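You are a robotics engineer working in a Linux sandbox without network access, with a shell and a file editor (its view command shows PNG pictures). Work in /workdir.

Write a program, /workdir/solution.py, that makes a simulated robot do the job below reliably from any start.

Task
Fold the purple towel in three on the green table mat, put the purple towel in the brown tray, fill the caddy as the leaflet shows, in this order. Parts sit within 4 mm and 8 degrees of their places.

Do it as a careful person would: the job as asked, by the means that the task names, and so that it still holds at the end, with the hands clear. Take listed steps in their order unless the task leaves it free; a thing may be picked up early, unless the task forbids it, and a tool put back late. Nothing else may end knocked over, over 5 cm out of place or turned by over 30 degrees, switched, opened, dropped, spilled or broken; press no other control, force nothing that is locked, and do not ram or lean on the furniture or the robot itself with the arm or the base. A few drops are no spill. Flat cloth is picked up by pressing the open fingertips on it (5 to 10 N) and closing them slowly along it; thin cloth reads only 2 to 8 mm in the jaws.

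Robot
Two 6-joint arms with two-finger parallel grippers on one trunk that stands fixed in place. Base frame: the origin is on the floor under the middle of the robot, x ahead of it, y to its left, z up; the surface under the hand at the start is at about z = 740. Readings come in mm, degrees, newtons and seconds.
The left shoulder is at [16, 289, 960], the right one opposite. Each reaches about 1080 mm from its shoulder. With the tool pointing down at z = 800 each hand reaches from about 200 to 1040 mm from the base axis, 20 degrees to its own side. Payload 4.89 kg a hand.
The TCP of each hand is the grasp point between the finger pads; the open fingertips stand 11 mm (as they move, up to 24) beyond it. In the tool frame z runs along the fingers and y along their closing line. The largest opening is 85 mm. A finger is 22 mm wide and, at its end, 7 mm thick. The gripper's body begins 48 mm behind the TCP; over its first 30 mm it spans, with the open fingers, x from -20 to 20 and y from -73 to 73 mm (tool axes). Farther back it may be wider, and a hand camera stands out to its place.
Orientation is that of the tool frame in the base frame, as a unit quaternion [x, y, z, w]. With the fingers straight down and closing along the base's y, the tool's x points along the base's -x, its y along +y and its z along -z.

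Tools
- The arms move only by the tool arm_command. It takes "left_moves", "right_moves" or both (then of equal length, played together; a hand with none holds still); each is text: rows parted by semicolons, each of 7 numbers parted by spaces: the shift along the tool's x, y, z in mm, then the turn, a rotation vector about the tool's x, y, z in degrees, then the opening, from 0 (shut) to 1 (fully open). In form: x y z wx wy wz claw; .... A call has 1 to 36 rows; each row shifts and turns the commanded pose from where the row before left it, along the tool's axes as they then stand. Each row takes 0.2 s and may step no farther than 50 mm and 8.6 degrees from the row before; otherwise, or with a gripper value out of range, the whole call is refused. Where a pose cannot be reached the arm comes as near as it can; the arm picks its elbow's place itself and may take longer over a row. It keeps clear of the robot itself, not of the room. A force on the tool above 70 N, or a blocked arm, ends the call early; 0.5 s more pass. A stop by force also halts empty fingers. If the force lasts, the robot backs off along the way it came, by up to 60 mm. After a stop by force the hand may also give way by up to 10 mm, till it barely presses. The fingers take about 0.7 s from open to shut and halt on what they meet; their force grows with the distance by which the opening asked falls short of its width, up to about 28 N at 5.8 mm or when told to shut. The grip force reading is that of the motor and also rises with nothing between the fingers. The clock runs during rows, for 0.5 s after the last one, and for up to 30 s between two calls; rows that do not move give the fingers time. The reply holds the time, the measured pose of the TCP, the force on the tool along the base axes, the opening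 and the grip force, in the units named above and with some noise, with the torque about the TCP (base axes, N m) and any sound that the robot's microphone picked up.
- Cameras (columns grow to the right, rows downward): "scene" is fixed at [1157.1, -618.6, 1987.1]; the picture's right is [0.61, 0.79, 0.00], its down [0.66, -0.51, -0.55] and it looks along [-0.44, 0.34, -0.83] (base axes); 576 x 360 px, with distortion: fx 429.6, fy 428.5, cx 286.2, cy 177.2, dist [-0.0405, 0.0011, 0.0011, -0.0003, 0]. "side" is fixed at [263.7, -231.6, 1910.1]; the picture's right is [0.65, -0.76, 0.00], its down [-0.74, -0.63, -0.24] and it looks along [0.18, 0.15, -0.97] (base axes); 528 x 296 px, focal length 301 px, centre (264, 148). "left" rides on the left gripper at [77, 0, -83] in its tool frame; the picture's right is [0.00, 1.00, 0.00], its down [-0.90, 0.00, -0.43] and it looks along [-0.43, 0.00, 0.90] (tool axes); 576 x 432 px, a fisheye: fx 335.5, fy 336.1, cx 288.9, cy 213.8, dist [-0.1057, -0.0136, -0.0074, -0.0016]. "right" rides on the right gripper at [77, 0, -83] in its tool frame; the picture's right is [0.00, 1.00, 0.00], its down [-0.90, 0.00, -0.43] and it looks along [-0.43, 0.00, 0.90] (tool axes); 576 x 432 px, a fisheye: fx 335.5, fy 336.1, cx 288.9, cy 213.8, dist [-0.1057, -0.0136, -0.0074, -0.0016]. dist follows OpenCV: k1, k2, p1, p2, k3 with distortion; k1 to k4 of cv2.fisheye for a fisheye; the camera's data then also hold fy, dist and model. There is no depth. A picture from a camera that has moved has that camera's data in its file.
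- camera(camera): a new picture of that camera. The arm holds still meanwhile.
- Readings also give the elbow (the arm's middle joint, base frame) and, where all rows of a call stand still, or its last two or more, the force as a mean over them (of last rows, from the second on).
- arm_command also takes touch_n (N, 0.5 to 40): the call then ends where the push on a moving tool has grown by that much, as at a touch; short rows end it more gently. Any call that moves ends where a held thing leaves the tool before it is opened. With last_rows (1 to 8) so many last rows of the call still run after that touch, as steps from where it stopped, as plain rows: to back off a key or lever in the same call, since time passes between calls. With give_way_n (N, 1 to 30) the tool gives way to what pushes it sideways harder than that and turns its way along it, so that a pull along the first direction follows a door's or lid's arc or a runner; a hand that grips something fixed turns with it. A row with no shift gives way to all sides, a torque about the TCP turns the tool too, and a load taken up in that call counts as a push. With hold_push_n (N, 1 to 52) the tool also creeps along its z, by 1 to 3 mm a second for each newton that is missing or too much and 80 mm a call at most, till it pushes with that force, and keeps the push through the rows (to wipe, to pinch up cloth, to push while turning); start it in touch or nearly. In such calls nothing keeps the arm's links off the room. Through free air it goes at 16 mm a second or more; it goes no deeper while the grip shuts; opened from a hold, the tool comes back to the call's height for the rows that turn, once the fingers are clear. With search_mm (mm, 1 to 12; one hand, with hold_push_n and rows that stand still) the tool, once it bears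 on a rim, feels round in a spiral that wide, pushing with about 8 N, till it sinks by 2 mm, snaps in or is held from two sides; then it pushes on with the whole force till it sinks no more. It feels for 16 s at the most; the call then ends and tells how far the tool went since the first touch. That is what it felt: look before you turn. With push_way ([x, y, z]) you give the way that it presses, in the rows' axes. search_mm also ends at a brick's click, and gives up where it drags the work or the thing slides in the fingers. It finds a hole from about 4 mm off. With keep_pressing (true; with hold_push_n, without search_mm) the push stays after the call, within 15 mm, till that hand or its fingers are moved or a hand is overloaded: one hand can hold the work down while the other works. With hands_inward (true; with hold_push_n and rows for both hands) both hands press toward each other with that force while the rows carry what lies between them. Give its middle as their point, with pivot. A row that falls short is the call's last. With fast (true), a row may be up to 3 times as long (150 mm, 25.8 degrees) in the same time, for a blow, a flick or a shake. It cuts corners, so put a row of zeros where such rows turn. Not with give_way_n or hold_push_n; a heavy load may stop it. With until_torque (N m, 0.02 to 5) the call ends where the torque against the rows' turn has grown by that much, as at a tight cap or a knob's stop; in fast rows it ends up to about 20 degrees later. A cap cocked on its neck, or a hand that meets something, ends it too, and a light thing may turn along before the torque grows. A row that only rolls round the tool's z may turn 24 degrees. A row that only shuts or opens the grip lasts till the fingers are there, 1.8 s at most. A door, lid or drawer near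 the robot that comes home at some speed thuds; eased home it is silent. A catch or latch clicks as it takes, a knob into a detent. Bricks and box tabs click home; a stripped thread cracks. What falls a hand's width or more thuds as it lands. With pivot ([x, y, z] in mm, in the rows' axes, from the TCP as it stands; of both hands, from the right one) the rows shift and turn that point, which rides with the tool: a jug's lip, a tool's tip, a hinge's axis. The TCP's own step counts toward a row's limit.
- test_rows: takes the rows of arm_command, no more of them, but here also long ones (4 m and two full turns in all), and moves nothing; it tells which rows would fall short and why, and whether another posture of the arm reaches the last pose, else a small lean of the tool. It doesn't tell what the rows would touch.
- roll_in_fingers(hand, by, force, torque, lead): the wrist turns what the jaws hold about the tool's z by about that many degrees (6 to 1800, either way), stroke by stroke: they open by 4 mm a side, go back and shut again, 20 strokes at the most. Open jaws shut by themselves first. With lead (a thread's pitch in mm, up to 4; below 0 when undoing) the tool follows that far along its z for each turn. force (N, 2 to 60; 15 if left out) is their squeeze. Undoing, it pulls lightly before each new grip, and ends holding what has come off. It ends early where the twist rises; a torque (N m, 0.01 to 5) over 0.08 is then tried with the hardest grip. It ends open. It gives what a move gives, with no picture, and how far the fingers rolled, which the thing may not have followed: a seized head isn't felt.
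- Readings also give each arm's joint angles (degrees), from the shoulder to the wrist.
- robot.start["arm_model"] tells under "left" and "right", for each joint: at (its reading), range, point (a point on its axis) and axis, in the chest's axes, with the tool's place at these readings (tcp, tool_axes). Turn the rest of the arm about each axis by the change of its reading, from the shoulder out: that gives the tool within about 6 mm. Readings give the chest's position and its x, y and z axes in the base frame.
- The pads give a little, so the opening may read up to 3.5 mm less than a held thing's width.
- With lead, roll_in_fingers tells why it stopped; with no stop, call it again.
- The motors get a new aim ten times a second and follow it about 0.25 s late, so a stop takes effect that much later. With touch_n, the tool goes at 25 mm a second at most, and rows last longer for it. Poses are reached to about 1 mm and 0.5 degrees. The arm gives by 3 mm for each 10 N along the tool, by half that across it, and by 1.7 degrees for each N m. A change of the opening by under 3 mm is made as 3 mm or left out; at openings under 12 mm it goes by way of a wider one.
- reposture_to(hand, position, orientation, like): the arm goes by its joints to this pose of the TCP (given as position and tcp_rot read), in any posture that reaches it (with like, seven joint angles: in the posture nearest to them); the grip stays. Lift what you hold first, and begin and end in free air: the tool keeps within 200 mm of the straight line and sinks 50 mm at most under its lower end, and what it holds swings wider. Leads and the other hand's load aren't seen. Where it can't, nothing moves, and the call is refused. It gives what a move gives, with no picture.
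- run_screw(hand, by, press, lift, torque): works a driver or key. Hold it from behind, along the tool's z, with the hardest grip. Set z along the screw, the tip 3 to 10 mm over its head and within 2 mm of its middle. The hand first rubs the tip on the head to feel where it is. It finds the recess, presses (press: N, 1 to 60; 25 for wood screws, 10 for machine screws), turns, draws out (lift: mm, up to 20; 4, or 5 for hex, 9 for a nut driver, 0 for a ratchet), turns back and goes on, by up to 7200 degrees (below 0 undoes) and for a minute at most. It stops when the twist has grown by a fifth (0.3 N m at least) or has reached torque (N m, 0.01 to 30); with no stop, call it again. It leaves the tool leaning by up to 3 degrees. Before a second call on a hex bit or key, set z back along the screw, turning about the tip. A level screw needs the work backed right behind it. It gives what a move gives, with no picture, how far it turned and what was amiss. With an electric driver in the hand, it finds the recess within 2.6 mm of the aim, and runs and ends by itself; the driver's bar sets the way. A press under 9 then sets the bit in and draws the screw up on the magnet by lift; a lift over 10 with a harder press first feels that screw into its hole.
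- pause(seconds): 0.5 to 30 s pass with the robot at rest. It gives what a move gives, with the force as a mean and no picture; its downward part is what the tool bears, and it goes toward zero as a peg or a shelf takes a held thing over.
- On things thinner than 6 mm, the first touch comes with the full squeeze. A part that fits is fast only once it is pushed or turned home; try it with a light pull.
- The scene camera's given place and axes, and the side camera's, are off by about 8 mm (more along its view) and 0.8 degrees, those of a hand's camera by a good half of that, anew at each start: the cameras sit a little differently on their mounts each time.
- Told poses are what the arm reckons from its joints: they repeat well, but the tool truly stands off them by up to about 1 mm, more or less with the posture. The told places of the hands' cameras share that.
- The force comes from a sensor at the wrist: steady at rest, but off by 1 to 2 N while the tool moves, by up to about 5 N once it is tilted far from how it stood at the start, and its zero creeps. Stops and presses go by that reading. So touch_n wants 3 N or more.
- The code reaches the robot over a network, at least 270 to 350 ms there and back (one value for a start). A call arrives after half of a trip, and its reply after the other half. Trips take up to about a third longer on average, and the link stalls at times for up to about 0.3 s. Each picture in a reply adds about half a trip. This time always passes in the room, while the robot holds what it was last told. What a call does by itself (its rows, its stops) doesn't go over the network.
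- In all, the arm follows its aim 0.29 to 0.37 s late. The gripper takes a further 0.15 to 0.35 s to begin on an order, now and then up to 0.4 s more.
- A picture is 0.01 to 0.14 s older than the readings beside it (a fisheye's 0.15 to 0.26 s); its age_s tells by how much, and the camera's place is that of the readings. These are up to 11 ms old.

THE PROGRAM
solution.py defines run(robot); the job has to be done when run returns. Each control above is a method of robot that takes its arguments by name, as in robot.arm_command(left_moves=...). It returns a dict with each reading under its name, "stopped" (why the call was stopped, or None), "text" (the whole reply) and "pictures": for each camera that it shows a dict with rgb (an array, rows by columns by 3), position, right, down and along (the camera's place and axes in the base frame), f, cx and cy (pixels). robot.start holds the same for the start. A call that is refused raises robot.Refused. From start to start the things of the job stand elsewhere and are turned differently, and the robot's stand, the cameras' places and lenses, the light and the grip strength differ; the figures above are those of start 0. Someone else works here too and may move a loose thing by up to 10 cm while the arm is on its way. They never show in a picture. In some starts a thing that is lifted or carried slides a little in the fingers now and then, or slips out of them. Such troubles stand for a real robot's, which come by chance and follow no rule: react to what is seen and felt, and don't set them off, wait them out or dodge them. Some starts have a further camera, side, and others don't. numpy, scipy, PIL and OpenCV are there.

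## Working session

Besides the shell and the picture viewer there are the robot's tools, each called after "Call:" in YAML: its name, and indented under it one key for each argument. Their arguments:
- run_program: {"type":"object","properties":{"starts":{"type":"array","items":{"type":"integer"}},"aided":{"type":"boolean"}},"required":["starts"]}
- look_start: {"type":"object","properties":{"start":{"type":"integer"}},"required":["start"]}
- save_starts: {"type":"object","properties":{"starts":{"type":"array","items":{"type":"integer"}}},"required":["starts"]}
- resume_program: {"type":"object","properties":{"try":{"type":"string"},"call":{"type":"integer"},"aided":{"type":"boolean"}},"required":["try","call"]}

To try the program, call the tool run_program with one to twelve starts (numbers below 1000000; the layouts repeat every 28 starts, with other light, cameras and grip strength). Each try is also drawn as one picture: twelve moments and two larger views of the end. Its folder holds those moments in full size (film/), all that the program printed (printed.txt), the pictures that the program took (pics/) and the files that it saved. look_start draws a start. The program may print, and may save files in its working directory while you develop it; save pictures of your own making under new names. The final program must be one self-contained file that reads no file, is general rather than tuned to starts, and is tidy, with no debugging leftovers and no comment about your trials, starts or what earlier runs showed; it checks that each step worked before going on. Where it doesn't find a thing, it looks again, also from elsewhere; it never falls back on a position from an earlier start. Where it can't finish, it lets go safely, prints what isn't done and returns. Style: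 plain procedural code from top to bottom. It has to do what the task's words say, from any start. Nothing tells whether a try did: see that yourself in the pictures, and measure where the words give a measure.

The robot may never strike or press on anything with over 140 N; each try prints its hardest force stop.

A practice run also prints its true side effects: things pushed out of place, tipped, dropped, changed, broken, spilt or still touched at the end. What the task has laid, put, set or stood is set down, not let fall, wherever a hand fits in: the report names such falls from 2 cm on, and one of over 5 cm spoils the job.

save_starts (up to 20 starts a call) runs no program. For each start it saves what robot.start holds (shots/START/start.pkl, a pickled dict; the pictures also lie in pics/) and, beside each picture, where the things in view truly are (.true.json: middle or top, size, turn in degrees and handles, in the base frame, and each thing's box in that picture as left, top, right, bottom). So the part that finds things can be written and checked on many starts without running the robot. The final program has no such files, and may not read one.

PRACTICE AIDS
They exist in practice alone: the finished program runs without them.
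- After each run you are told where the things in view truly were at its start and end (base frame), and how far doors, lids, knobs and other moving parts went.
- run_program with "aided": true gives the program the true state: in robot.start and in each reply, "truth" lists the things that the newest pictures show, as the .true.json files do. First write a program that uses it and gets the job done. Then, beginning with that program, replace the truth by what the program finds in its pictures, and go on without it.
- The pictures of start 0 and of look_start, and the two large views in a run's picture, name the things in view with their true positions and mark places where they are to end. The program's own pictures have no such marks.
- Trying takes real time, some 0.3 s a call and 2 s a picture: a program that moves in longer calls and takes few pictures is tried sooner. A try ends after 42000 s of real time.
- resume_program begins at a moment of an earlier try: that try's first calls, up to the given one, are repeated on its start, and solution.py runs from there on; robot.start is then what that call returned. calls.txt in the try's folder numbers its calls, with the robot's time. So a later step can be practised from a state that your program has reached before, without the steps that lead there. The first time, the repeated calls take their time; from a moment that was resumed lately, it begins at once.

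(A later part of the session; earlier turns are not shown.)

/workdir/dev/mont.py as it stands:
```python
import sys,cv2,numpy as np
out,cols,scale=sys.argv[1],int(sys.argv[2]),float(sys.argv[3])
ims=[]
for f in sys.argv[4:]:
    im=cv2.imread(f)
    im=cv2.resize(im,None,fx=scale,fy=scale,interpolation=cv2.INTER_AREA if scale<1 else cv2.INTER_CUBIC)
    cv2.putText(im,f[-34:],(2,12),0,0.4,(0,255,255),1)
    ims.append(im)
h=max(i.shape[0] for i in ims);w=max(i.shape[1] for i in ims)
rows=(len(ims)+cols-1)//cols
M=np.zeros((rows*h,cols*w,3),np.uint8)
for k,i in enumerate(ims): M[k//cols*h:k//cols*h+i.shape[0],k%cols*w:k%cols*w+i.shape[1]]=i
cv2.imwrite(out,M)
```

```bash
cd /workdir && grep -n -E "PINCH|SLIDE|hem|TOWEL|found caddy|changed" runs/075_start3268/log.txt | cut -c1-260 | head -40; sed -n '/SLIDE/,/ARC/p' runs/075_start3268/log.txt | cut -c1-260 | head -70; ls runs/074_start3268 runs/074_start3268/pics | head -60; cat dev/rp.py
```

```text
5:TOWEL seen [ 503.  -212.3] yaw -1.92 [309.1 451.6] fill 0.91
6:TOWEL true [[349, -433, 744], [647, -436, 743], [655, 6, 743], [357, 9, 743]] hull [[357, 9], [349, -433], [647, -436], [655, 6]] 745.0 1.0
21:   found caddy [385.1  71.4 755.1] tilt 1.63 yaw -176.85 ERR [-211.9   34.4   -3.9] dtilt -1.37 dyaw 9.15
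27:   found caddy [386.3  67.1 750.8] tilt 1.49 yaw -176.9 ERR [-210.7   30.1   -8.2] dtilt -1.51 dyaw 9.1
65:   t=70.2 l [568.7  70.6 809.8] e [ 1.2 -0.1 17.9] F [2.  0.6 1.5] w 25.6 {'touch_n': 4} stopped in row 2 (left hand): the force on the tool changed by as much as was asked; the c 
74:TOWEL seen [ 502.9 -212.7] yaw -2.01 [308.4 451.3] fill 0.91
75:TOWEL true [[349, -433, 744], [647, -436, 743], [655, 6, 743], [357, 9, 743]] hull [[357, 9], [349, -433], [647, -436], [655, 6]] 745.0 1.0
77:PINCH 1 [-129.9  123.5] [195.4 178.2] 20
78:SLIDE -1 38 161.95 199.95
83:   changed area 0.0
90:TOWEL seen [ 499.4 -247.1] yaw -0.91 [311.5 448.6] fill 0.93
91:TOWEL true [[348, -470, 744], [645, -473, 743], [654, -31, 745], [355, -28, 743]] hull [[355, -28], [348, -470], [645, -473], [654, -31]] 745.0 1.0
92:PINCH 1 [-124.6  127.7] [196.3 206.3] 0
95:   hem left 21.0 [1. 0.]
97:   hem right 15.0 [1.  0.1]
99:   t=124.1 l [377.3 -45.6 786.4] e [-0.7 -0.7 16.4] F [ 0.7  0.5 -0.4] w 32.0 r [631.6 -45.9 785.8] e [ 1.3 -1.  15.8] F [ 0.2 -0.1  0.2] w 32.8 {'touch_n': 4} stopped in row 3 (right hand): the force on the tool changed by as much as was asked; the  
101:   changed area 0.0
108:TOWEL seen [ 500.  -245.8] yaw -3.03 [307.8 442.6] fill 0.93
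109:TOWEL true [[342, -459, 744], [641, -472, 743], [650, -35, 745], [359, -25, 744]] hull [[342, -459], [641, -472], [650, -35], [359, -25]] 747.0 1.0
110:PINCH 1 [-130.6  118.5] [192.3 197.5] 0
113:   hem left 20.0 [1. 0.]
115:   hem right 22.5 [1. 0.]
119:   changed area 60.0
131:TOWEL seen [ 497.  -302.7] yaw -1.24 [313.5 299.2] fill 0.93
132:TOWEL true [[345, -450, 744], [644, -454, 743], [638, -293, 751], [345, -277, 753]] hull [[363, -152], [345, -450], [644, -454], [653, -157]] 758.0 0.69
135:PINCH -1 [-132.5  123.9] [-131.2 -131.6] 25
136:SLIDE 1 43 103.64 146.64
139:   t=192.7 l [ 374.7 -196.   772.2] e [-0.9  0.4  2.2] F [ 0.8 -0.4  1.5] w 31.6 r [ 631.  -202.5  771.4] e [ 1.2 -0.6  1.4] F [-0.5 -0.2  3.2] w 32.4 {'touch_n': 4} stopped in row 5 (right hand): the force on the tool changed by as much as was asked; the 
141:   changed area 4.0
148:TOWEL seen [ 498.5 -260.8] yaw -1.61 [313.3 301.1] fill 0.93
149:TOWEL true [[346, -408, 744], [645, -413, 743], [641, -250, 752], [347, -235, 753]] hull [[365, -109], [346, -408], [645, -413], [654, -114]] 757.0 0.7
150:PINCH -1 [-129.2  123.3] [-132.  -130.9] 0
153:   hem left 19.0 [1. 0.]
155:   hem right 16.0 [1. 0.]
159:   changed area 0.0
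171:TOWEL seen [ 501.8 -156.2] yaw -1.36 [311.7 160.5] fill 0.93
172:TOWEL true [[360, -77, 762], [651, -86, 773], [646, -217, 750], [349, -210, 750]] hull [[359, -231], [654, -235], [651, -86], [360, -77]] 773.0 0.36
182:TOWEL seen [ 500.6 -157.9] yaw -1.24 [306.  156.3] fill 0.92
183:TOWEL true [[360, -77, 762], [651, -86, 773], [646, -217, 750], [349, -210, 750]] hull [[359, -231], [654, -235], [651, -86], [360, -77]] 773.0 0.36
186:   t=272.2 r [ 386.7 -156.8  766.1] e [-0.4 -0.9  2.1] F [-1.  -0.6  3.1] w 75.6 {'touch_n': 5} stopped in row 11 (right hand): the force on the tool changed by as much as was asked; the 
SLIDE -1 38 161.95 199.95
   t=91.0 l [ 367.2 -369.5  875.9] e [0.1 0.5 0.9] F [ 0.3 -0.3 -0.6] w 32.0 r [ 620.6 -378.9  874.6] e [-1.   0.  -0.4] F [0.3 0.1 0.3] w 32.4   
   t=93.3 l [ 366.9 -369.8  792. ] e [-0.2  0.2  1. ] F [ 0.6 -0.1  1.3] w 32.0 r [ 620.7 -379.4  790.4] e [-0.9 -0.5 -0.6] F [-0.5 -0.1  0.1] w 32.4   
   t=95.4 l [ 367.  -370.1  771. ] e [-0.1 -0.1  1. ] F [1.1 0.  0.7] w 32.0 r [ 620.6 -378.7  769.4] e [-1.   0.2 -0.6] F [0.1 0.3 0.3] w 32.4 {'touch_n': 4}  
   view 14 right [0.0]
   changed area 0.0
   t=99.7 l [ 366.2 -407.4  767.2] e [ 0.3  0.6 -2.8] F [0.6 1.2 5.8] w 32.4 r [ 618.9 -416.   766.8] e [-1.4  0.9 -3.2] F [0.3 2.1 4.9] w 32.8 {'hold_push_n': 5}  
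   t=103.9 l [ 365.4 -408.4  874.9] e [-0.8 -0.9 -0.1] F [ 0.6  0.5 -0.4] w 32.0 r [ 618.8 -416.7  874.9] e [-0.2 -0.7 -0.1] F [-0.3  0.  -0.4] w 32.4   
   t=111.4 l [ 440.   460.7 1000. ] e [ 0.1 -1.1  0. ] F [ 0.5 -0.4 -0.7] w 85.2   
   t=114.1 r [ 558.1 -212.9 1112.1] e [ 0.5 -0.2 -0.7] F [-0.2 -0.7  0.1] w 85.2   
calibrate right 0.09 [ 2.8 -7.7 10.5  0.   0.   0. ]
   view 15 right [0.0]
TOWEL seen [ 499.4 -247.1] yaw -0.91 [311.5 448.6] fill 0.93
TOWEL true [[348, -470, 744], [645, -473, 743], [654, -31, 745], [355, -28, 743]] hull [[355, -28], [348, -470], [645, -473], [654, -31]] 745.0 1.0
PINCH 1 [-124.6  127.7] [196.3 206.3] 0
   t=119.0 l [377.  -49.5 874.8] e [-0.9 -0.6 -0.2] F [ 0.3  0.7 -0.1] w 32.0 r [631.5 -43.3 874.4] e [ 1.2 -0.4 -0.6] F [-0.3  0.   0.2] w 32.4   
   view 16 left [0.0]
   hem left 21.0 [1. 0.]
   view 17 right [0.0]
   hem right 15.0 [1.  0.1]
   t=122.5 l [377.  -45.3 791. ] e [-1.  -0.4  0. ] F [ 0.6 -0.3 -0.1] w 32.0 r [631.6 -45.9 790.1] e [ 1.3 -1.  -0.9] F [ 0.  -0.2  0.2] w 32.4   
   t=124.1 l [377.3 -45.6 786.4] e [-0.7 -0.7 16.4] F [ 0.7  0.5 -0.4] w 32.0 r [631.6 -45.9 785.8] e [ 1.3 -1.  15.8] F [ 0.2 -0.1  0.2] w 32.8 {'touch_n': 4} stopped in row 3 (right hand): the force on the tool changed by as much as was asked; the  
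   view 18 right [0.03]
   changed area 0.0
   t=130.7 l [377.8 -45.8 768.4] e [  0.6  -0.2 -18. ] F [ 1.3 -1.4  7.5] w 4.0 r [631.4 -46.  767.2] e [ -0.2  -0.2 -18.6] F [-2.5 -1.7 10.3] w 0.0 {'hold_push_n': 7.5}  
   t=134.9 l [377.7 -46.2 874.9] e [-0.1 -0.4 -0.1] F [ 0.5 -0.5 -0.2] w 32.0 r [630.5 -45.8 873.6] e [-0.9  0.2 -1.4] F [ 0.2  0.3 -0.2] w 32.0   
   t=139.1 l [ 440.5  461.2 1001.1] e [ 0.6 -0.6  1.1] F [ 0.4 -0.3  0.1] w 85.2   
   t=142.0 r [ 552.9 -246.2 1112. ] e [-1.2  0.9 -0.8] F [-0.6  0.  -0.4] w 84.8   
calibrate right 0.13 [ 2.8 -7.7 10.5  0.   0.   0. ]
   view 19 right [0.03]
TOWEL seen [ 500.  -245.8] yaw -3.03 [307.8 442.6] fill 0.93
TOWEL true [[342, -459, 744], [641, -472, 743], [650, -35, 745], [359, -25, 744]] hull [[342, -459], [641, -472], [650, -35], [359, -25]] 747.0 1.0
PINCH 1 [-130.6  118.5] [192.3 197.5] 0
   t=146.9 l [378.9 -46.7 875.3] e [-0.9  0.1  0.3] F [ 1.1 -0.1 -0.6] w 32.0 r [628.9 -54.9 873.4] e [ 0.1 -0.  -1.6] F [-0.3  0.   0.4] w 32.0   
   view 20 left [0.0]
   hem left 20.0 [1. 0.]
   view 21 right [0.08]
   hem right 22.5 [1. 0.]
   t=150.5 l [379.5 -43.3 791.4] e [-0.4  0.5  0.4] F [ 1.3 -0.1  0.4] w 32.0 r [629.3 -49.6 790. ] e [ 0.2 -0.2 -1. ] F [ 0.2 -0.2  0.3] w 32.0   
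   t=152.6 l [379.5 -43.6 770.6] e [-0.4  0.2  0.6] F [0.7 0.1 0.5] w 32.0 r [629.4 -49.5 768.9] e [ 0.3 -0.1 -1.1] F [0.1 0.5 0.7] w 32.0 {'touch_n': 4}  
   view 22 right [0.0]
   changed area 60.0
   t=158.1 l [379.5 -44.  767.3] e [-0.4 -0.2 -2.7] F [-0.2  0.2  8.4] w 4.0 r [629.8 -49.  768.3] e [ 0.7  0.4 -1.7] F [0.5 0.2 6.4] w 4.0 {'hold_push_n': 8.0}  
ARC 1 30 [-105.2 -109. ]
SLIDE 1 43 103.64 146.64
   t=188.1 l [ 374.3 -196.2  875.5] e [-1.3  0.2  0.5] F [1.2 0.3 0.3] w 31.6 r [ 630.6 -202.5  872.8] e [ 0.8 -0.6 -2.2] F [ 0.   0.  -0.1] w 32.4   
   t=190.3 l [ 374.8 -196.1  791.4] e [-0.8  0.3  0.4] F [0.2 0.5 0.4] w 31.6 r [ 630.5 -202.7  789.2] e [ 0.7 -0.8 -1.8] F [-0.2  0.1  0.2] w 32.4   
   t=192.7 l [ 374.7 -196.   772.2] e [-0.9  0.4  2.2] F [ 0.8 -0.4  1.5] w 31.6 r [ 631.  -202.5  771.4] e [ 1.2 -0.6  1.4] F [-0.5 -0.2  3.2] w 32.4 {'touch_n': 4} stopped in row 5 (right hand): the force on the tool changed by as much as was asked; the  
   view 24 right [0.0]
   changed area 4.0
   t=198.7 l [ 376.6 -153.5  770.6] e [ 0.5 -0.5 -1.7] F [ 1.2 -1.9  4.3] w 31.6 r [ 632.2 -159.7  770.5] e [-0.2 -0.2 -0. ] F [-0.4 -2.1  4.7] w 32.4 {'hold_push_n': 5}  
   t=202.9 l [ 376.8 -153.3  873.9] e [ 0.2  0.2 -1.1] F [0.7 0.2 0.2] w 31.6 r [ 631.3 -160.3  873.9] e [-1.  -0.7 -1.1] F [-0.7  0.2 -0.6] w 32.4   
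   t=207.8 l [ 443.6  460.9 1002.1] e [ 3.7 -0.9  2.1] F [ 0.5 -0.2  0. ] w 85.2   
   t=210.5 r [ 549.9 -303.4 1110.7] e [-1.8 -0.7 -2.1] F [-0.2  0.2  0. ] w 85.2   
calibrate right 0.11 [ 2.8 -7.7 10.5  0.   0.   0. ]
   view 25 right [0.0]
TOWEL seen [ 498.5 -260.8] yaw -1.61 [313.3 301.1] fill 0.93
TOWEL true [[346, -408, 744], [645, -413, 743], [641, -250, 752], [347, -235, 753]] hull [[365, -109], [346, -408], [645, -413], [654, -114]] 757.0 0.7
PINCH -1 [-129.2  123.3] [-132.  -130.9] 0
   t=218.0 l [ 365.1 -389.2  873.6] e [-0.5 -0.1 -1.4] F [0.8 0.2 0.8] w 31.6 r [ 616.2 -395.   873.1] e [-1.9  0.1 -1.9] F [0.3 0.3 0.1] w 32.0   
   view 26 left [0.01]
   hem left 19.0 [1. 0.]
   view 27 right [0.0]
   hem right 16.0 [1. 0.]
   t=221.4 l [ 365.  -390.6  789.3] e [-0.6  0.5 -1.7] F [ 0.7 -0.4  0.3] w 31.6 r [ 616.5 -393.1  788.8] e [-1.7  1.  -2.2] F [ 0.  -0.2 -0.2] w 32.0   
   t=223.4 l [ 365.  -390.7  768.8] e [-0.6  0.4 -1.2] F [0.  0.1 1.3] w 31.6 r [ 616.7 -393.3  767.9] e [-1.5  0.8 -2.1] F [-0.2 -0.2  1.1] w 32.0 {'touch_n': 4}  
   view 28 right [0.0]
   changed area 0.0
   t=233.7 l [ 365.4 -390.6  767.7] e [-0.2  0.5 -2.3] F [ 0.2 -0.2  7.3] w 5.6 r [ 617.  -392.8  767.2] e [-1.2  1.3 -2.8] F [-1.5  0.3  7.5] w 4.4 {'hold_push_n': 7.5}  
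ARC -1 -30 [129.3 125.8]
runs/074_start3268:
calls.txt
film
film.png
pics
printed.txt
solution.py

runs/074_start3268/pics:
000_left.json
000_left.png
000_right.json
000_right.png
000_scene.json
000_scene.png
000_side.json
000_side.png
004_right.json
004_right.png
006_right.json
006_right.png
010_left.json
010_left.png
013_left.json
013_left.png
015_left.json
015_left.png
018_left.json
018_left.png
020_left.json
020_left.png
024_left.json
024_left.png
026_left.json
026_left.png
029_left.json
029_left.png
034_left.json
034_left.png
040_left.json
040_left.png
051_right.json
051_right.png
053_left.json
053_left.png
055_right.json
055_right.png
060_right.json
060_right.png
068_right.json
068_right.png
071_left.json
071_left.png
072_right.json
072_right.png
076_right.json
076_right.png
085_right.json
085_right.png
087_left.json
# load pictures of an unlogged run
import sys,json,glob,cv2,numpy as np,importlib.util,os,subprocess
def lib():
    fs=sorted(glob.glob('/workdir/src/p*.py')); t='\n'.join(open(f).read() for f in fs)
    t=''.join(l for l in t.splitlines(True) if '#DEV' not in l or 'state["last"]' in l)
    import types; S=types.ModuleType('S'); exec(compile(t,'S','exec'),S.__dict__)
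    S.log=S.log_found=lambda *a:None
    S.state.update(things={},home=set(),failed={n:[] for n in S.PARTS},mount={h:np.zeros(6) for h in S.HANDS},reply={},base={'left':np.array([60,420,960.]),'right':np.array([60,-420,960.])})
    S.state['mount proof']=dict.fromkeys(S.HANDS,0.5); S.state['table end']=-1e4
    return S
CAM=np.array([[0,-0.90,-0.43],[1,0,0],[0,-0.43,0.90]]); CAM/=np.linalg.norm(CAM,axis=0)
def pic(path):
    d=json.load(open(path[:-4]+'.json')); d={k:(np.array(v,float) if isinstance(v,list) else v) for k,v in d.items()}
    d['rgb']=cv2.imread(path)[...,::-1].copy(); return d
def view(S,path,opening=85.2,cal=False):
    d=pic(path); hand=os.path.basename(path)[4:-4].lstrip('_')
    if hand not in S.HANDS: return S.make_view(d)
    R=np.c_[d['right'],d['down'],d['along']]@CAM.T; p=d['position']-R@[77,0,-83]
    S.state['reply'].update({hand+'_position':p,hand+'_tcp_rot':S.Rotation.from_matrix(R).as_quat(),hand+'_width':opening})
    S.state.setdefault('gains',{})[hand]=S.white_balance(pic(os.path.dirname(path)+'/000_%s.png'%hand)['rgb'])
    if cal and S.state['mount proof'][hand]<0.79: S.calibrate(hand,d)
    return S.make_view(d,hand)
def survey(S,run,centre):
    fs=sorted(glob.glob(run+'/pics/*_left.png'))[1:7]
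    vs=[view(S,f,cal=True) for f in fs[:5]]+[view(S,fs[5])]; it=iter(vs)
    S.make_way=lambda h:None; S.look=lambda *a:[next(it)]; S.aim=lambda h:(np.zeros(3),S.down(),85)
    S.survey(np.array(centre,float)); return vs
def callpics(run):
    cs=[int(l.split()[0]) for l in open(run+'/calls.txt') if 'camera' in l]
    fs=sorted((f for f in glob.glob(run+'/pics/*.png') if '/000_' not in f),key=lambda f:int(os.path.basename(f).split('_')[0]))
    return dict(zip(cs,fs))
```

```bash
cd /workdir && sed -n 1,75p runs/075_start3268/log.txt | cut -c1-200; python3 dev/mont.py /tmp/m.png 3 1.0 runs/074_start3268/pics/010_left.png runs/074_start3268/pics/013_left.png runs/074_start3268/pics/015_left.png runs/074_start3268/pics/018_left.png runs/074_start3268/pics/020_left.png runs/074_start3268/pics/055_right.png
```

```text
   t=3.8 l [ 439.9  461.6 1000.2] e [-0.  -0.2  0.2] F [0.6 0.1 0.4] w 85.2   
   t=6.3 r [ 561.7 -214.6 1112.5] e [-0.7 -0.2 -0.3] F [ 0.1 -0.6 -0.3] w 85.2   
calibrate right 0.74 [ 2.8 -7.7 10.5  0.   0.   0. ]
   view 1 right [0.0]
TOWEL seen [ 503.  -212.3] yaw -1.92 [309.1 451.6] fill 0.91
TOWEL true [[349, -433, 744], [647, -436, 743], [655, 6, 743], [357, 9, 743]] hull [[357, 9], [349, -433], [647, -436], [655, 6]] 745.0 1.0
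   t=10.3 r [ 544.7 -588.1 1122.8] e [-0.4 -0.2  0. ] F [ 0.1 -0.2  0. ] w 85.2   
calibrate right 0.11 [ 2.8 -7.7 10.5  0.   0.   0. ]
   view 2 right [0.02]
   detect tray [(0.7, 1.0), (0.78, 1.0), (0.7, 1.0), (0.88, 1.0)]
   found tray [ 521.5 -616.6  753.9] tilt 0.01 yaw 173.17 ERR [-3.5 -1.6 -0.1] dtilt 0.01 dyaw -0.83
   t=13.7 r [ 440.5 -462.2  999.8] e [ 0.2 -0.  -0.2] F [ 0.2 -0.3  0.1] w 85.2   
   t=17.4 l [ 493.4   93.9 1043. ] e [-1.   0.2  0.2] F [0.3 0.4 0.3] w 85.2   
calibrate left 0.83 [0.3 1.  4.8 0.  0.  0. ]
   view 3 left [0.01]
   t=21.9 l [ 540.7  128.8 1032. ] e [-0.6 -0.1 -0.2] F [ 0.5 -0.3  1.4] w 85.2   
   view 4 left [0.0]
   t=25.9 l [ 500.7  142.5 1046.3] e [0.4 0.1 0.4] F [ 0.7 -0.2 -0.2] w 85.2   
   view 5 left [0.02]
   detect caddy [(0.43, 1.0), (0.5, 0.85), (0.41, 0.76), (0.39, 0.75)]
   found caddy [385.1  71.4 755.1] tilt 1.63 yaw -176.85 ERR [-211.9   34.4   -3.9] dtilt -1.37 dyaw 9.15
   t=29.4 l [394.5  68.2 913.2] e [-0.5  0.1  0.4] F [0.2 0.  0.3] w 85.2   
   view 6 left [0.05]
   t=34.2 l [387.3  48.1 912.6] e [-0.5 -0.3 -0.2] F [0.2 0.4 0.6] w 85.2   
   view 7 left [0.01]
mount [0.35, 1.1, 4.86, -0.52, 0.34, 0.23]
   found caddy [386.3  67.1 750.8] tilt 1.49 yaw -176.9 ERR [-210.7   30.1   -8.2] dtilt -1.51 dyaw 9.1
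   detect drainer [(0.92, 1.0), (0.68, 0.97), (0.73, 0.93), (0.83, 0.81), (0.79, 1.0), (0.72, 0.93), (0.76, 0.82), (0.69, 0.73)]
   found drainer [357.3 199.  757. ] tilt 3.2 yaw 4.26 ERR [ 0.3 -1.   1. ] dtilt 3.2 dyaw 0.26
   detect soap [(0.89, 1.0), (0.34, 1.0), (0.49, 0.98), (0.23, 0.74), (0.52, 0.74)]
   found soap [370.6  80.1 753.9] tilt 0.08 yaw 0.27 ERR [-1.4  0.1 -3.1] dtilt 0.08 dyaw 0.27
   detect green [(0.78, 1.0), (0.32, 1.0), (0.34, 0.68), (0.12, 0.67), (0.3, 0.66)]
   found green [486.2  77.5 783.9] tilt 2.24 yaw 3.2 ERR [ 0.2 -0.5 -0.1] dtilt 2.24 dyaw 0
   detect blue [(0.68, 1.0), (0.22, 1.0), (0.36, 0.8), (0.12, 0.78), (0.3, 0.77)]
   found blue [585.1 190.7 782.2] tilt 0.26 yaw 0.76 ERR [ 0.1  0.7 -1.8] dtilt 0.26 dyaw 0
   detect orange [(0.95, 1.0), (0.58, 1.0), (0.27, 0.92), (0.45, 0.91), (0.33, 0.91)]
   found orange [377.2 -16.4 778.1] tilt 1.73 yaw 0.18 ERR [-1.8 -0.4 -2.9] dtilt 0.73 dyaw 0
   detect board [(0.75, 1.0)]
   found board [489.4 135.5 744.1] tilt 0.04 yaw 0.16 ERR [-0.6  0.5  0.1] dtilt 0.04 dyaw 0.16
   t=41.9 l [ 549.   271.  1042.9] e [-0.4  0.7  0.1] F [-0.1  0.5  0. ] w 85.2   
   view 8 left [0.0]
   detect box [(0.84, 1.0), (0.83, 1.0), (0.82, 1.0), (0.83, 1.0)]
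   found box [668.4 315.8 775. ] tilt 0.01 yaw -179.92 ERR [-0.6  1.8 -0. ] dtilt 0.01 dyaw 2.08
CLEAR ['orange']
PICK orange left (np.float64(8.213958881199352), array([-0.,  0., -1.]), np.float64(-14.825513985008095), (26, 48))
   t=46.1 l [464.6 -40.2 874.4] e [-0.7 -0.4 -0.6] F [0.7 0.  1.6] w 85.2   
   view 9 left [0.0]
   t=49.1 l [398.3 -22.1 884.2] e [ 0.3 -0.2  0.3] F [ 0.5 -0.1 -0.1] w 85.2   
   view 10 left [0.01]
   detect orange [(0.88, 1.0), (0.25, 1.0), (0.23, 1.0), (0.17, 1.0), (0.23, 0.93), (0.87, 0.95)]
   found orange [378.2 -15.6 780.7] tilt 1.48 yaw 1.56 ERR [-0.8  0.4 -0.3] dtilt 0.48 dyaw 0
   t=51.5 l [380.2 -17.6 875.2] e [ 0.2 -0.3  0.2] F [0.9 0.2 0.3] w 48.4   
   t=52.7 l [379.8 -16.8 860.1] e [0.1 0.2 0.5] F [0.9 0.7 0. ] w 48.4   
   view 11 left [0.0]
   last look 0.88 [ 0.1 -0.2  0. ]
   t=58.8 l [378.4 -15.9 797.6] e [-0.2  0.  -0.6] F [ 0.4  0.3 -0.3] w 48.4 {'touch_n': 5}  
   t=62.3 l [378.4 -15.9 797.6] e [-0.2  0.  -0.6] F [0.6 0.2 0. ] w 25.6   
PLACE orange False [567.6  70.7 748. ] [ 0. -0. -1.] -15.1
   t=65.0 l [567.5  71.3 829.4] e [0.  0.6 0.5] F [-0.4  0.1 -0.3] w 25.6   
   view 12 left [0.03]
   in hand 0.81 [-0.8 -0.3 -0.4] [-0.  -0.8 -0. ]
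   felt orange [567.5  71.1 812.6] tilt 0.12 yaw 0.17 ERR [-0.5  0.1 -0.4] dtilt 0.12 dyaw 0
   seen orange [567.7  70.7 813.1] tilt 0.87 yaw 0.17 ERR [-0.3 -0.3  0.1] dtilt 0.87 dyaw 0
   t=68.9 l [568.8  71.  809.5] e [1.3 0.3 1.6] F [3.4 0.5 2.4] w 25.6   
   t=70.2 l [568.7  70.6 809.8] e [ 1.2 -0.1 17.9] F [2.  0.6 1.5] w 25.6 {'touch_n': 4} stopped in row 2 (left hand): the force on the tool changed by as much as was asked; the c 
   set down True 8.99
   t=72.9 l [567.7  70.5 810.3] e [-0.7  0.3  0.2] F [ 4.6 -1.   1.3] w 25.6   
   t=77.0 l [567.7  70.6 879.5] e [ 0.   0.6 -0.6] F [ 0.7 -0.7  0.5] w 36.4   
CLEAR []
   t=80.4 l [438.8 462.2 999.5] e [-1.1  0.4 -0.5] F [0.  0.1 0. ] w 85.2   
   t=83.4 r [ 557.2 -211.8 1111.6] e [-0.5  0.5 -1.2] F [-0.2 -0.5 -0.5] w 85.2   
calibrate right 0.06 [ 2.8 -7.7 10.5  0.   0.   0. ]
   view 13 right [0.0]
TOWEL seen [ 502.9 -212.7] yaw -2.01 [308.4 451.3] fill 0.91
TOWEL true [[349, -433, 744], [647, -436, 743], [655, 6, 743], [357, 9, 743]] hull [[357, 9], [349, -433], [647, -436], [655, 6]] 745.0 1.0
```

View /tmp/m.png

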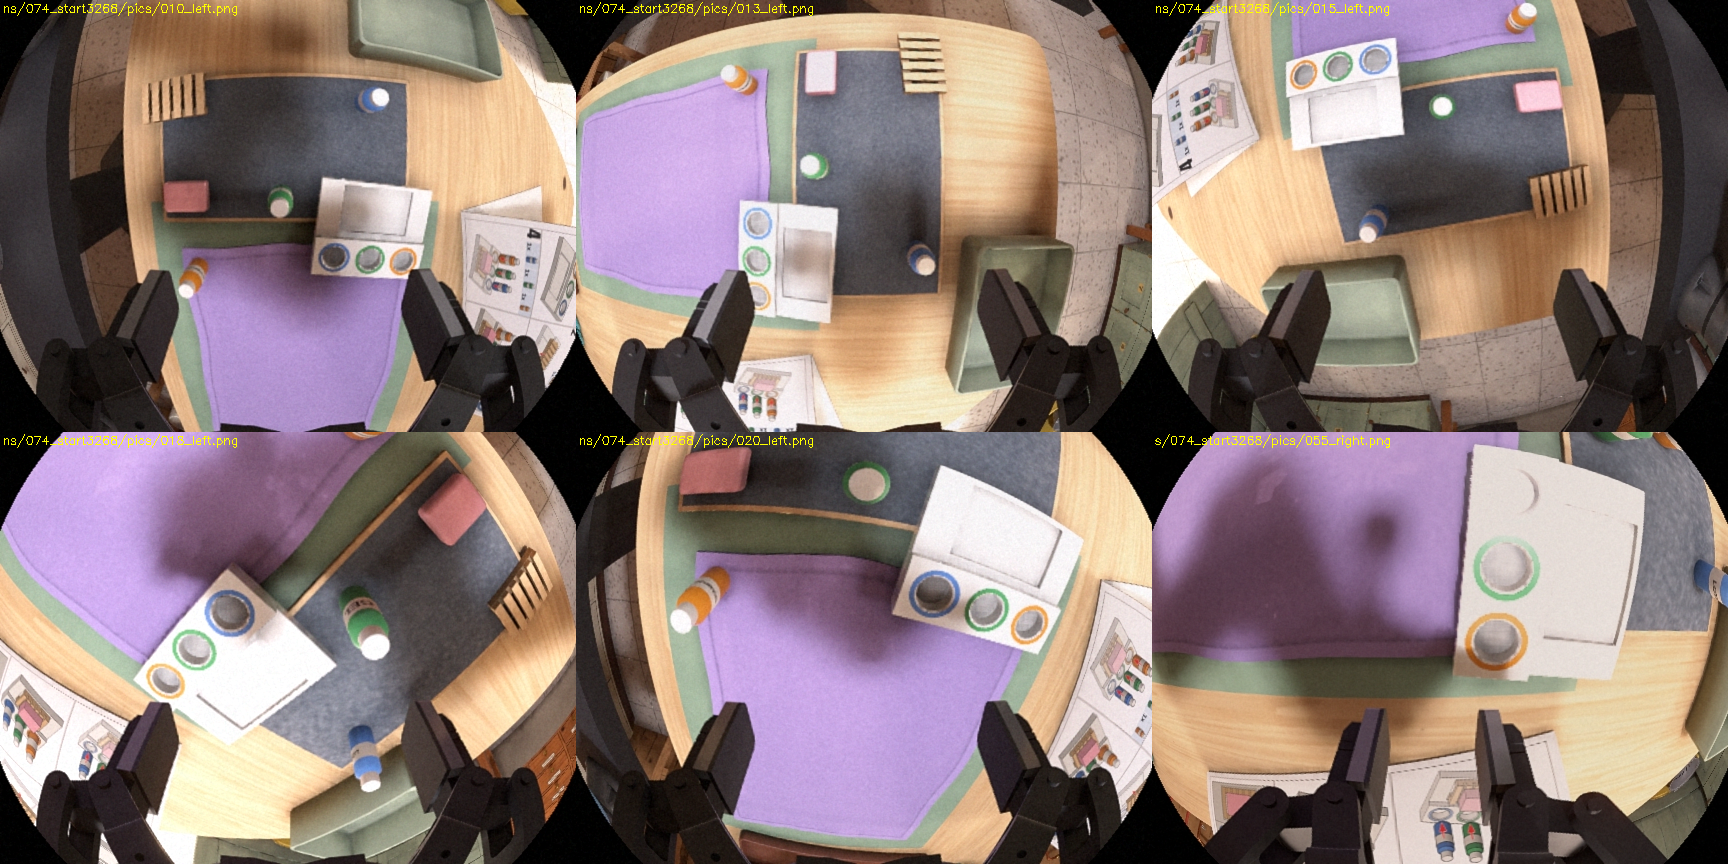

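```bash
cd /workdir && cat src/p3_fit.py src/p2_camera.py; cat dev/bench.py
```

```text
# ---------------------------------------------------------------- fitting a thing's outlines to pictures

def outline(view, pose, corners, solid):
    """Visible points along the outline of a convex piece, and the outward directions in the picture."""
    pixels = project(view, placed(pose, corners))
    hull = cv2.convexHull(pixels.astype(np.float32), returnPoints=False)[:, 0]
    loop = np.r_[hull, hull[0]]
    run = np.r_[0, np.cumsum(np.linalg.norm(np.diff(corners[loop], axis=0), axis=1))]
    steps = np.arange(1.2, run[-1] - 1, 2.5) + np.array([[0], [-1], [1]])
    points, behind, ahead = np.stack([np.interp(steps, run, axis) for axis in corners[loop].T], -1)
    along = unit(project(view, placed(pose, ahead)) - project(view, placed(pose, behind)))
    nearer = points + 3 * unit(placed(inverse(pose), camera_pose(view)[0]) - points)
    visible = (nearer @ solid[:, :3].T + solid[:, 3]).max(1) > -0.45
    return points[visible], (along[:, ::-1] * (1, -1))[visible]


def find_edges(view, pose, model, reach):
    """For each outline point, the fitting edge in the picture within reach (mm), and how clear it is."""
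    found = []
    span = reach * view["f"] / np.linalg.norm(pose[0] - view["position"])
    offsets = np.arange(-int(2 * span) - 8, int(2 * span) + 9) / 2
    for corners, layer, contrast in model.get(posture(pose), model["pieces"]):
        points, outward = outline(view, pose, corners, model["solid"])
        pixels = project(view, placed(pose, points))
        lines = pixels[:, None] + offsets[:, None] * outward[:, None]
        rgb, cue = read(view["rgb"], lines), read(view[layer], lines)
        slope = np.linalg.norm(rgb[:, 7:-3] - rgb[:, 3:-7], axis=-1)
        sharp = slope / (rgb[:, 10:] + rgb[:, :-10] + 40).mean(-1)
        fits = ramp((cue[:, :-10] - cue[:, 10:]) / contrast, 0, 1) if contrast else 0.7
        before, here, after = slope[:, :-2], slope[:, 1:-1], slope[:, 2:]
        clarity = np.nan_to_num((fits * sharp / (sharp + 0.06))[:, 1:-1]) * (here >= before) * (here > after)
        best = np.arange(len(points)), (clarity * np.exp(-0.5 * (offsets[6:-6] / (span + 1)) ** 2)).argmax(1)
        shift = offsets[6:-6] + np.nan_to_num(0.25 * (after - before) / (2 * here - before - after).clip(1e-3))
        found.append(np.c_[points, pixels + shift[best][:, None] * outward, outward, clarity[best],
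                           np.isfinite(here[:, here.shape[1] // 2])])
    return np.vstack(found)


def fit(views, model, pose, freedom, reaches=(7, 4, 2, 1.2), tune_mount=False):
    """Refine a pose till the model's outlines lie on the pictures' edges.

    freedom is a 6 x n matrix of the shifts and turns to be expected. With tune_mount the camera's mount is
    corrected too, so that the views agree. Returns the pose and the share of the outline that was found.
    """
    hand, count = views[0]["hand"], freedom.shape[1]
    values = np.zeros(count + 6 * tune_mount)
    first_mount = state["mount"][hand]

    def apply(values):
        if tune_mount:
            state["mount"][hand] = first_mount + values[count:] * (0.1, 0.1, 0.1, 0.15, 0.15, 0.15)
        change = freedom @ values[:count]
        return pose[0] + change[:3], turn(change[3:]) @ pose[1]

    def misses(values):
        moved = apply(values)
        return np.concatenate([((project(view, placed(moved, e[:, :3])) - e[:, 3:5]) * e[:, 5:7]).sum(1)
                               for view, e in zip(views, edges)])

    for reach in reaches:
        edges = [find_edges(view, apply(values), model, reach) for view in views]
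        clarity, seen = np.vstack(edges)[:, 7:].T
        miss = misses(values)
        slopes = np.array([misses(values + 0.01 * step) - miss for step in np.eye(len(values))]).T / 0.01
        change = np.zeros(len(values))
        for scale in np.geomspace(2 * reach, 0.4 + 0.15 * reach, 8):
            weighted = slopes.T * clarity ** 2 / (1 + ((miss + slopes @ change) / scale) ** 2) ** 1.5
            change = -np.linalg.solve(weighted @ slopes + np.eye(len(values)), weighted @ miss + values)
        values = values + change
    found = (abs(misses(values)) < 1.3) & (clarity > 0.25)
    return apply(values), found.sum() / max(seen.sum(), 0.25 * len(seen))
# ---------------------------------------------------------------- cameras

def camera_pose(view):
    """The camera's told pose, corrected for its mount by a shift and by a turn about the fingertips."""
    mount, fingertips = state["mount"].get(view["hand"], np.zeros(6)), np.array([0, 29.0, 118.0])
    told = np.c_[view["right"], view["down"], view["along"]]
    axes = told @ turn(mount[3:])
    return view["position"] + told @ (mount[:3] + fingertips) - axes @ fingertips, axes


def project(view, points):
    position, axes = camera_pose(view)
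    x, y, z = np.moveaxis((points - position) @ axes, -1, 0)
    aside, k = np.hypot(x, y).clip(1e-9), view.get("dist", np.zeros(5))
    if view.get("model") == "fisheye":
        a = np.arctan2(aside, z)
        size = a * np.polyval([*k[3::-1], 1], a.clip(0, 1.2) ** 2)
    else:
        a = aside / z.clip(1e-3)
        size = a * np.polyval([k[4], k[1], k[0], 1], a.clip(0, 1.2) ** 2)
    focal = np.array([view["f"], view.get("fy", view["f"])])
    return np.stack([x, y], -1) * (size / aside)[..., None] * focal + (view["cx"], view["cy"])


def read(image, pixels):
    """The image's values between its pixels; not a number outside it."""
    flat = pixels.reshape(-1, 2).astype(np.float32).clip(-9, 9999)
    padded = np.resize(flat, (-(-len(flat) // 500), 500, 2))
    values = cv2.remap(image, padded, None, cv2.INTER_LINEAR, borderValue=(np.nan,) * 4)
    return values.reshape(-1, *image.shape[2:])[:len(flat)].reshape(pixels.shape[:-1] + image.shape[2:])


def sample(view, layer, points):
    return read(view[layer], project(view, points))


def silhouette(view, points):
    mask = np.zeros(view["rgb"].shape[:2], np.uint8)
    pixels = project(view, points).clip(-2000, 2000).round().astype(np.int32)
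    return cv2.fillConvexPoly(mask, cv2.convexHull(pixels), 1) > 0


def ramp(values, none, full):
    return ((values - none) / (full - none)).clip(0, 1)


def white_balance(rgb):
    """The logarithms of the gains on red, green and blue that give the mat round the towel its hue in neutral light."""
    red, green, blue = np.moveaxis(np.log(cv2.GaussianBlur(rgb.astype(np.float32), (0, 0), 1.5) + 8), 2, 0)
    red, blue = red - green, blue - green
    towel = (red + blue > 0.25) & (red > -0.1) & (blue > 0.15) & (green > 4)
    if towel.sum() < 1500:
        return np.zeros(3, np.float32)
    mat = (red + blue < -0.1) & (red < np.median(red[towel]) - 0.16) & (green > 4.3) & (green < 5.56)
    mat = (cv2.blur(mat * 1.0, (5, 5)) > 0.99) & (cv2.blur(towel * 1.0, (51, 51)) > 0.1)
    if mat.sum() < 100:
        return np.zeros(3, np.float32)
    lit = mat & (green >= np.median(green[mat]))
    gains = np.array([-0.1 - np.median(red[lit]), 0, -0.16 - np.median(blue[lit])], np.float32)
    return gains - gains.min()


def colour_layers(rgb, gains):
    """How well each pixel fits each colour. Light and shade change red - blue, but hardly red + blue."""
    logs = np.minimum(np.log(cv2.GaussianBlur(rgb, (0, 0), 0.7) + 8) + gains, 5.57)
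    red, blue, level = logs[..., 0] - logs[..., 1], logs[..., 2] - logs[..., 1], logs.max(2)
    magenta, lit = red + blue, ramp(level, 3.3, 3.8)
    pink = (ramp(magenta, 0.08, 0.18) * ramp(blue, 0.12, 0.08) * ramp(red - blue, 0.0, 0.06)
            * ramp(blue + 0.35 * red, -0.03, 0.04) * ramp(level, 3.7, 4.1))
    glare = ramp(logs.min(2), 5.33, 5.43) * ramp(blue, -0.04, -0.02) * ramp(red - blue, -0.04, -0.02)
    purple = ramp(magenta, 0.13, 0.23) * ramp(blue, 0.06, 0.11) * ramp(red, -0.02, 0.06) * lit
    return {"purple": np.maximum(purple, 0.48 * glare),
            "pink": np.maximum(pink, 0.6 * glare),
            "brown": ramp(magenta, 0.08, 0.18) * ramp(blue, 0.06, 0.0),
            "blue": ramp(blue - red, 0.15, 0.4) * ramp(red, 0.0, -0.1) * ramp(magenta, -0.3, -0.15) * lit,
            "green": ramp(magenta, -0.3, -0.6) * ramp(red, -0.05, -0.18) * lit,
            "orange": ramp(blue + 0.6 * red, -0.22, -0.42) * ramp(red, 0.08, 0.2) * lit,
            "sage": (ramp(magenta, -0.08, -0.16) * ramp(magenta, -0.55, -0.4) * ramp(red, 0.08, 0.02)
                     * ramp(level, 5.57, 5.54)),
            "level": level, "bluish": blue - red, "greenish": -magenta, "yellowish": -blue}


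def make_view(picture, hand=None, blank=True):
    """A picture with its colour layers, blanked where the lens or the gripper hides the scene."""
    view = dict(picture, hand=hand, rgb=picture["rgb"].astype(np.float32))
    rows, columns = np.indices(view["rgb"].shape[:2])
    hidden = np.zeros(rows.shape, bool)
    if hand and blank:
        for box in [*gripper_boxes(width(hand))[:6], np.array([(-20, -22, -70), (20, 22, -48)])]:
            hidden |= silhouette(view, placed(measured(hand), grid(*(box + [[-1], [1]]).T)))
        hidden |= np.hypot(columns - view["cx"], rows - view["cy"]) > 0.88 * view["f"]
    layers = colour_layers(view["rgb"], state["gains"][hand] if hand else white_balance(view["rgb"]))
    for layer in (view["rgb"], *layers.values()):
        layer[hidden] = np.nan
    return {**view, **layers}
# bench.py conds names kinds : detection on stored views under colour casts
import sys; sys.path.insert(0,'/workdir/dev')
from rp import *
import pickle,re,warnings; warnings.simplefilter('ignore')
from vl import raw,NAMES
cv2.setNumThreads(1); S=lib()
MID=dict(caddy=11,drainer=8,soap=9.5,orange=36,green=36,blue=36,board=4,tray=14,box=35)
CAST={(int(r[0]),('left','right','scene')[int(r[1])]):r[2:4] for r in np.load('/workdir/dev/cast.npy')}
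COND=dict(none=None,blue=(0.0,0.39,1),warm=(0.29,0.22,1),over=(None,None,1.4),dark=(None,None,.65))
def getview(f,start,cond,mount=None):
    d=raw(f); h=d['cam']; p,R=d['tool']; c=COND[cond]; now=CAST[start,h]
    if c:
        g=np.exp([c[0]-now[0],0,c[1]-now[1]]) if c[0] is not None else np.ones(3); now=now+np.log(g[[0,2]])
        x=d['pic']['rgb'].astype(float); x=x*(1+.15*S.ramp(x.min(2,keepdims=True),240,254))
        d['pic']['rgb']=((x+8*(x>15))*g*c[2]-8*(x>15)).clip(0,255).astype(np.uint8)
    S.state['reply']={h+'_position':p,h+'_tcp_rot':S.Rotation.from_matrix(R).as_quat(),h+'_width':d['opening']}
    S.state['mount'][h]=d['mount']; g=np.array([.175-now[0],0,.29-now[1]],np.float32); S.state.setdefault('gains',{})[h]=g-g.min()
    return S.make_view(d['pic'],h),d
def cases():
    best={}
    for r in sorted(glob.glob('/workdir/runs/0[3-5]*_start*')):
        s=int(r.split('start')[1])
        if s<28 and os.path.exists(r+'/log.txt'):
            L=open(r+'/log.txt').read()
            if 'FINAL' in L and '\nmount' in L and L.count('PICK')>=5 and os.path.exists(r+'/v010.pkl'): best[s]=r
    out=[]
    for s,r in best.items():
        L=open(r+'/log.txt').read().split('\n'); V=[(i,int(l.split()[1]),l.split()[2]) for i,l in enumerate(L) if l.strip().startswith('view')]
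        left=[k for i,k,h in V if h=='left']; right=[k for i,k,h in V if h=='right']; seen=set()
        for n in S.PARTS+('board',): out.append((s,r,n,'survey',left[:3],left[5]))
        out.append((s,r,'caddy','survey',left[:3],left[0])); out.append((s,r,'box','survey',left[5:6],left[5]))
        if right and right[1]<left[0]: out.append((s,r,'tray','survey',[left[0]-1],left[0]-1))
        for i,l in enumerate(L):
            if l.startswith('PICK') and (l.split()[1] not in seen or l.split()[1] in('soap','drainer')):
                n=l.split()[1]; seen.add(n); ks=[k for j,k,h in V if j>i][:2]; out.append((s,r,n,'close',ks,ks[-1]))
    return out
def one(a):
    (s,r,n,kind,ks,mk),cond=a
    vs=[getview(r+'/v%03d.pkl'%k,s,cond)[0] for k in ks]; d=getview(r+'/v%03d.pkl'%mk,s,cond)[1]; t=d['truth'].get(NAMES[n])
    if not t: return None
    c=np.array(t['centre']); reach=(130,130) if kind=='close' else (200,180)
    if n=='caddy': p=next((p for p in (S.detect([v],n,c+(20,-30,0),reach) for v in vs) if p),None)
    else: p=S.detect(vs,n,c+(20,-30,0),reach)
    e=p and np.linalg.norm(S.placed(p,MID[n]*S.UP)-c); tilt=p and S.angle_between(p[1][:,2],S.UP)-t['tilt']
    return dict(s=s,n=n,kind=kind,cond=cond,e=e,tilt=tilt,fits=[(round(float(f[1]),2),round(float(f[2]),2),round(float(f[0][1][2,2]))) for f in S.state['last']],r=r[14:],ks=ks)
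if __name__=='__main__':
    from multiprocessing import Pool
    conds,names,kinds=(a.split(',') for a in sys.argv[1:4])
    C=[(c,k) for k in conds for c in cases() if (names==['all'] or c[2] in names) and c[3] in kinds]
    with Pool(2) as P: R=[r for r in P.map(one,C,4) if r]
    pickle.dump(R,open('/tmp/bench.pkl','wb'))
    for k in conds:
        for kind in kinds:
            for n in NAMES:
                q=[r for r in R if (r['cond'],r['kind'],r['n'])==(k,kind,n)]
                if not q: continue
                lim=3.5 if kind=='close' else 9 if n in S.PARTS else 16
                print(k,kind,n,len(q),'none',[r['s'] for r in q if r['e'] is None],'bad',[(r['s'],round(r['e']),round(r['tilt'])) for r in q if r['e'] is not None and (r['e']>lim or abs(r['tilt'])>(8 if kind=='close' else 20))])
```

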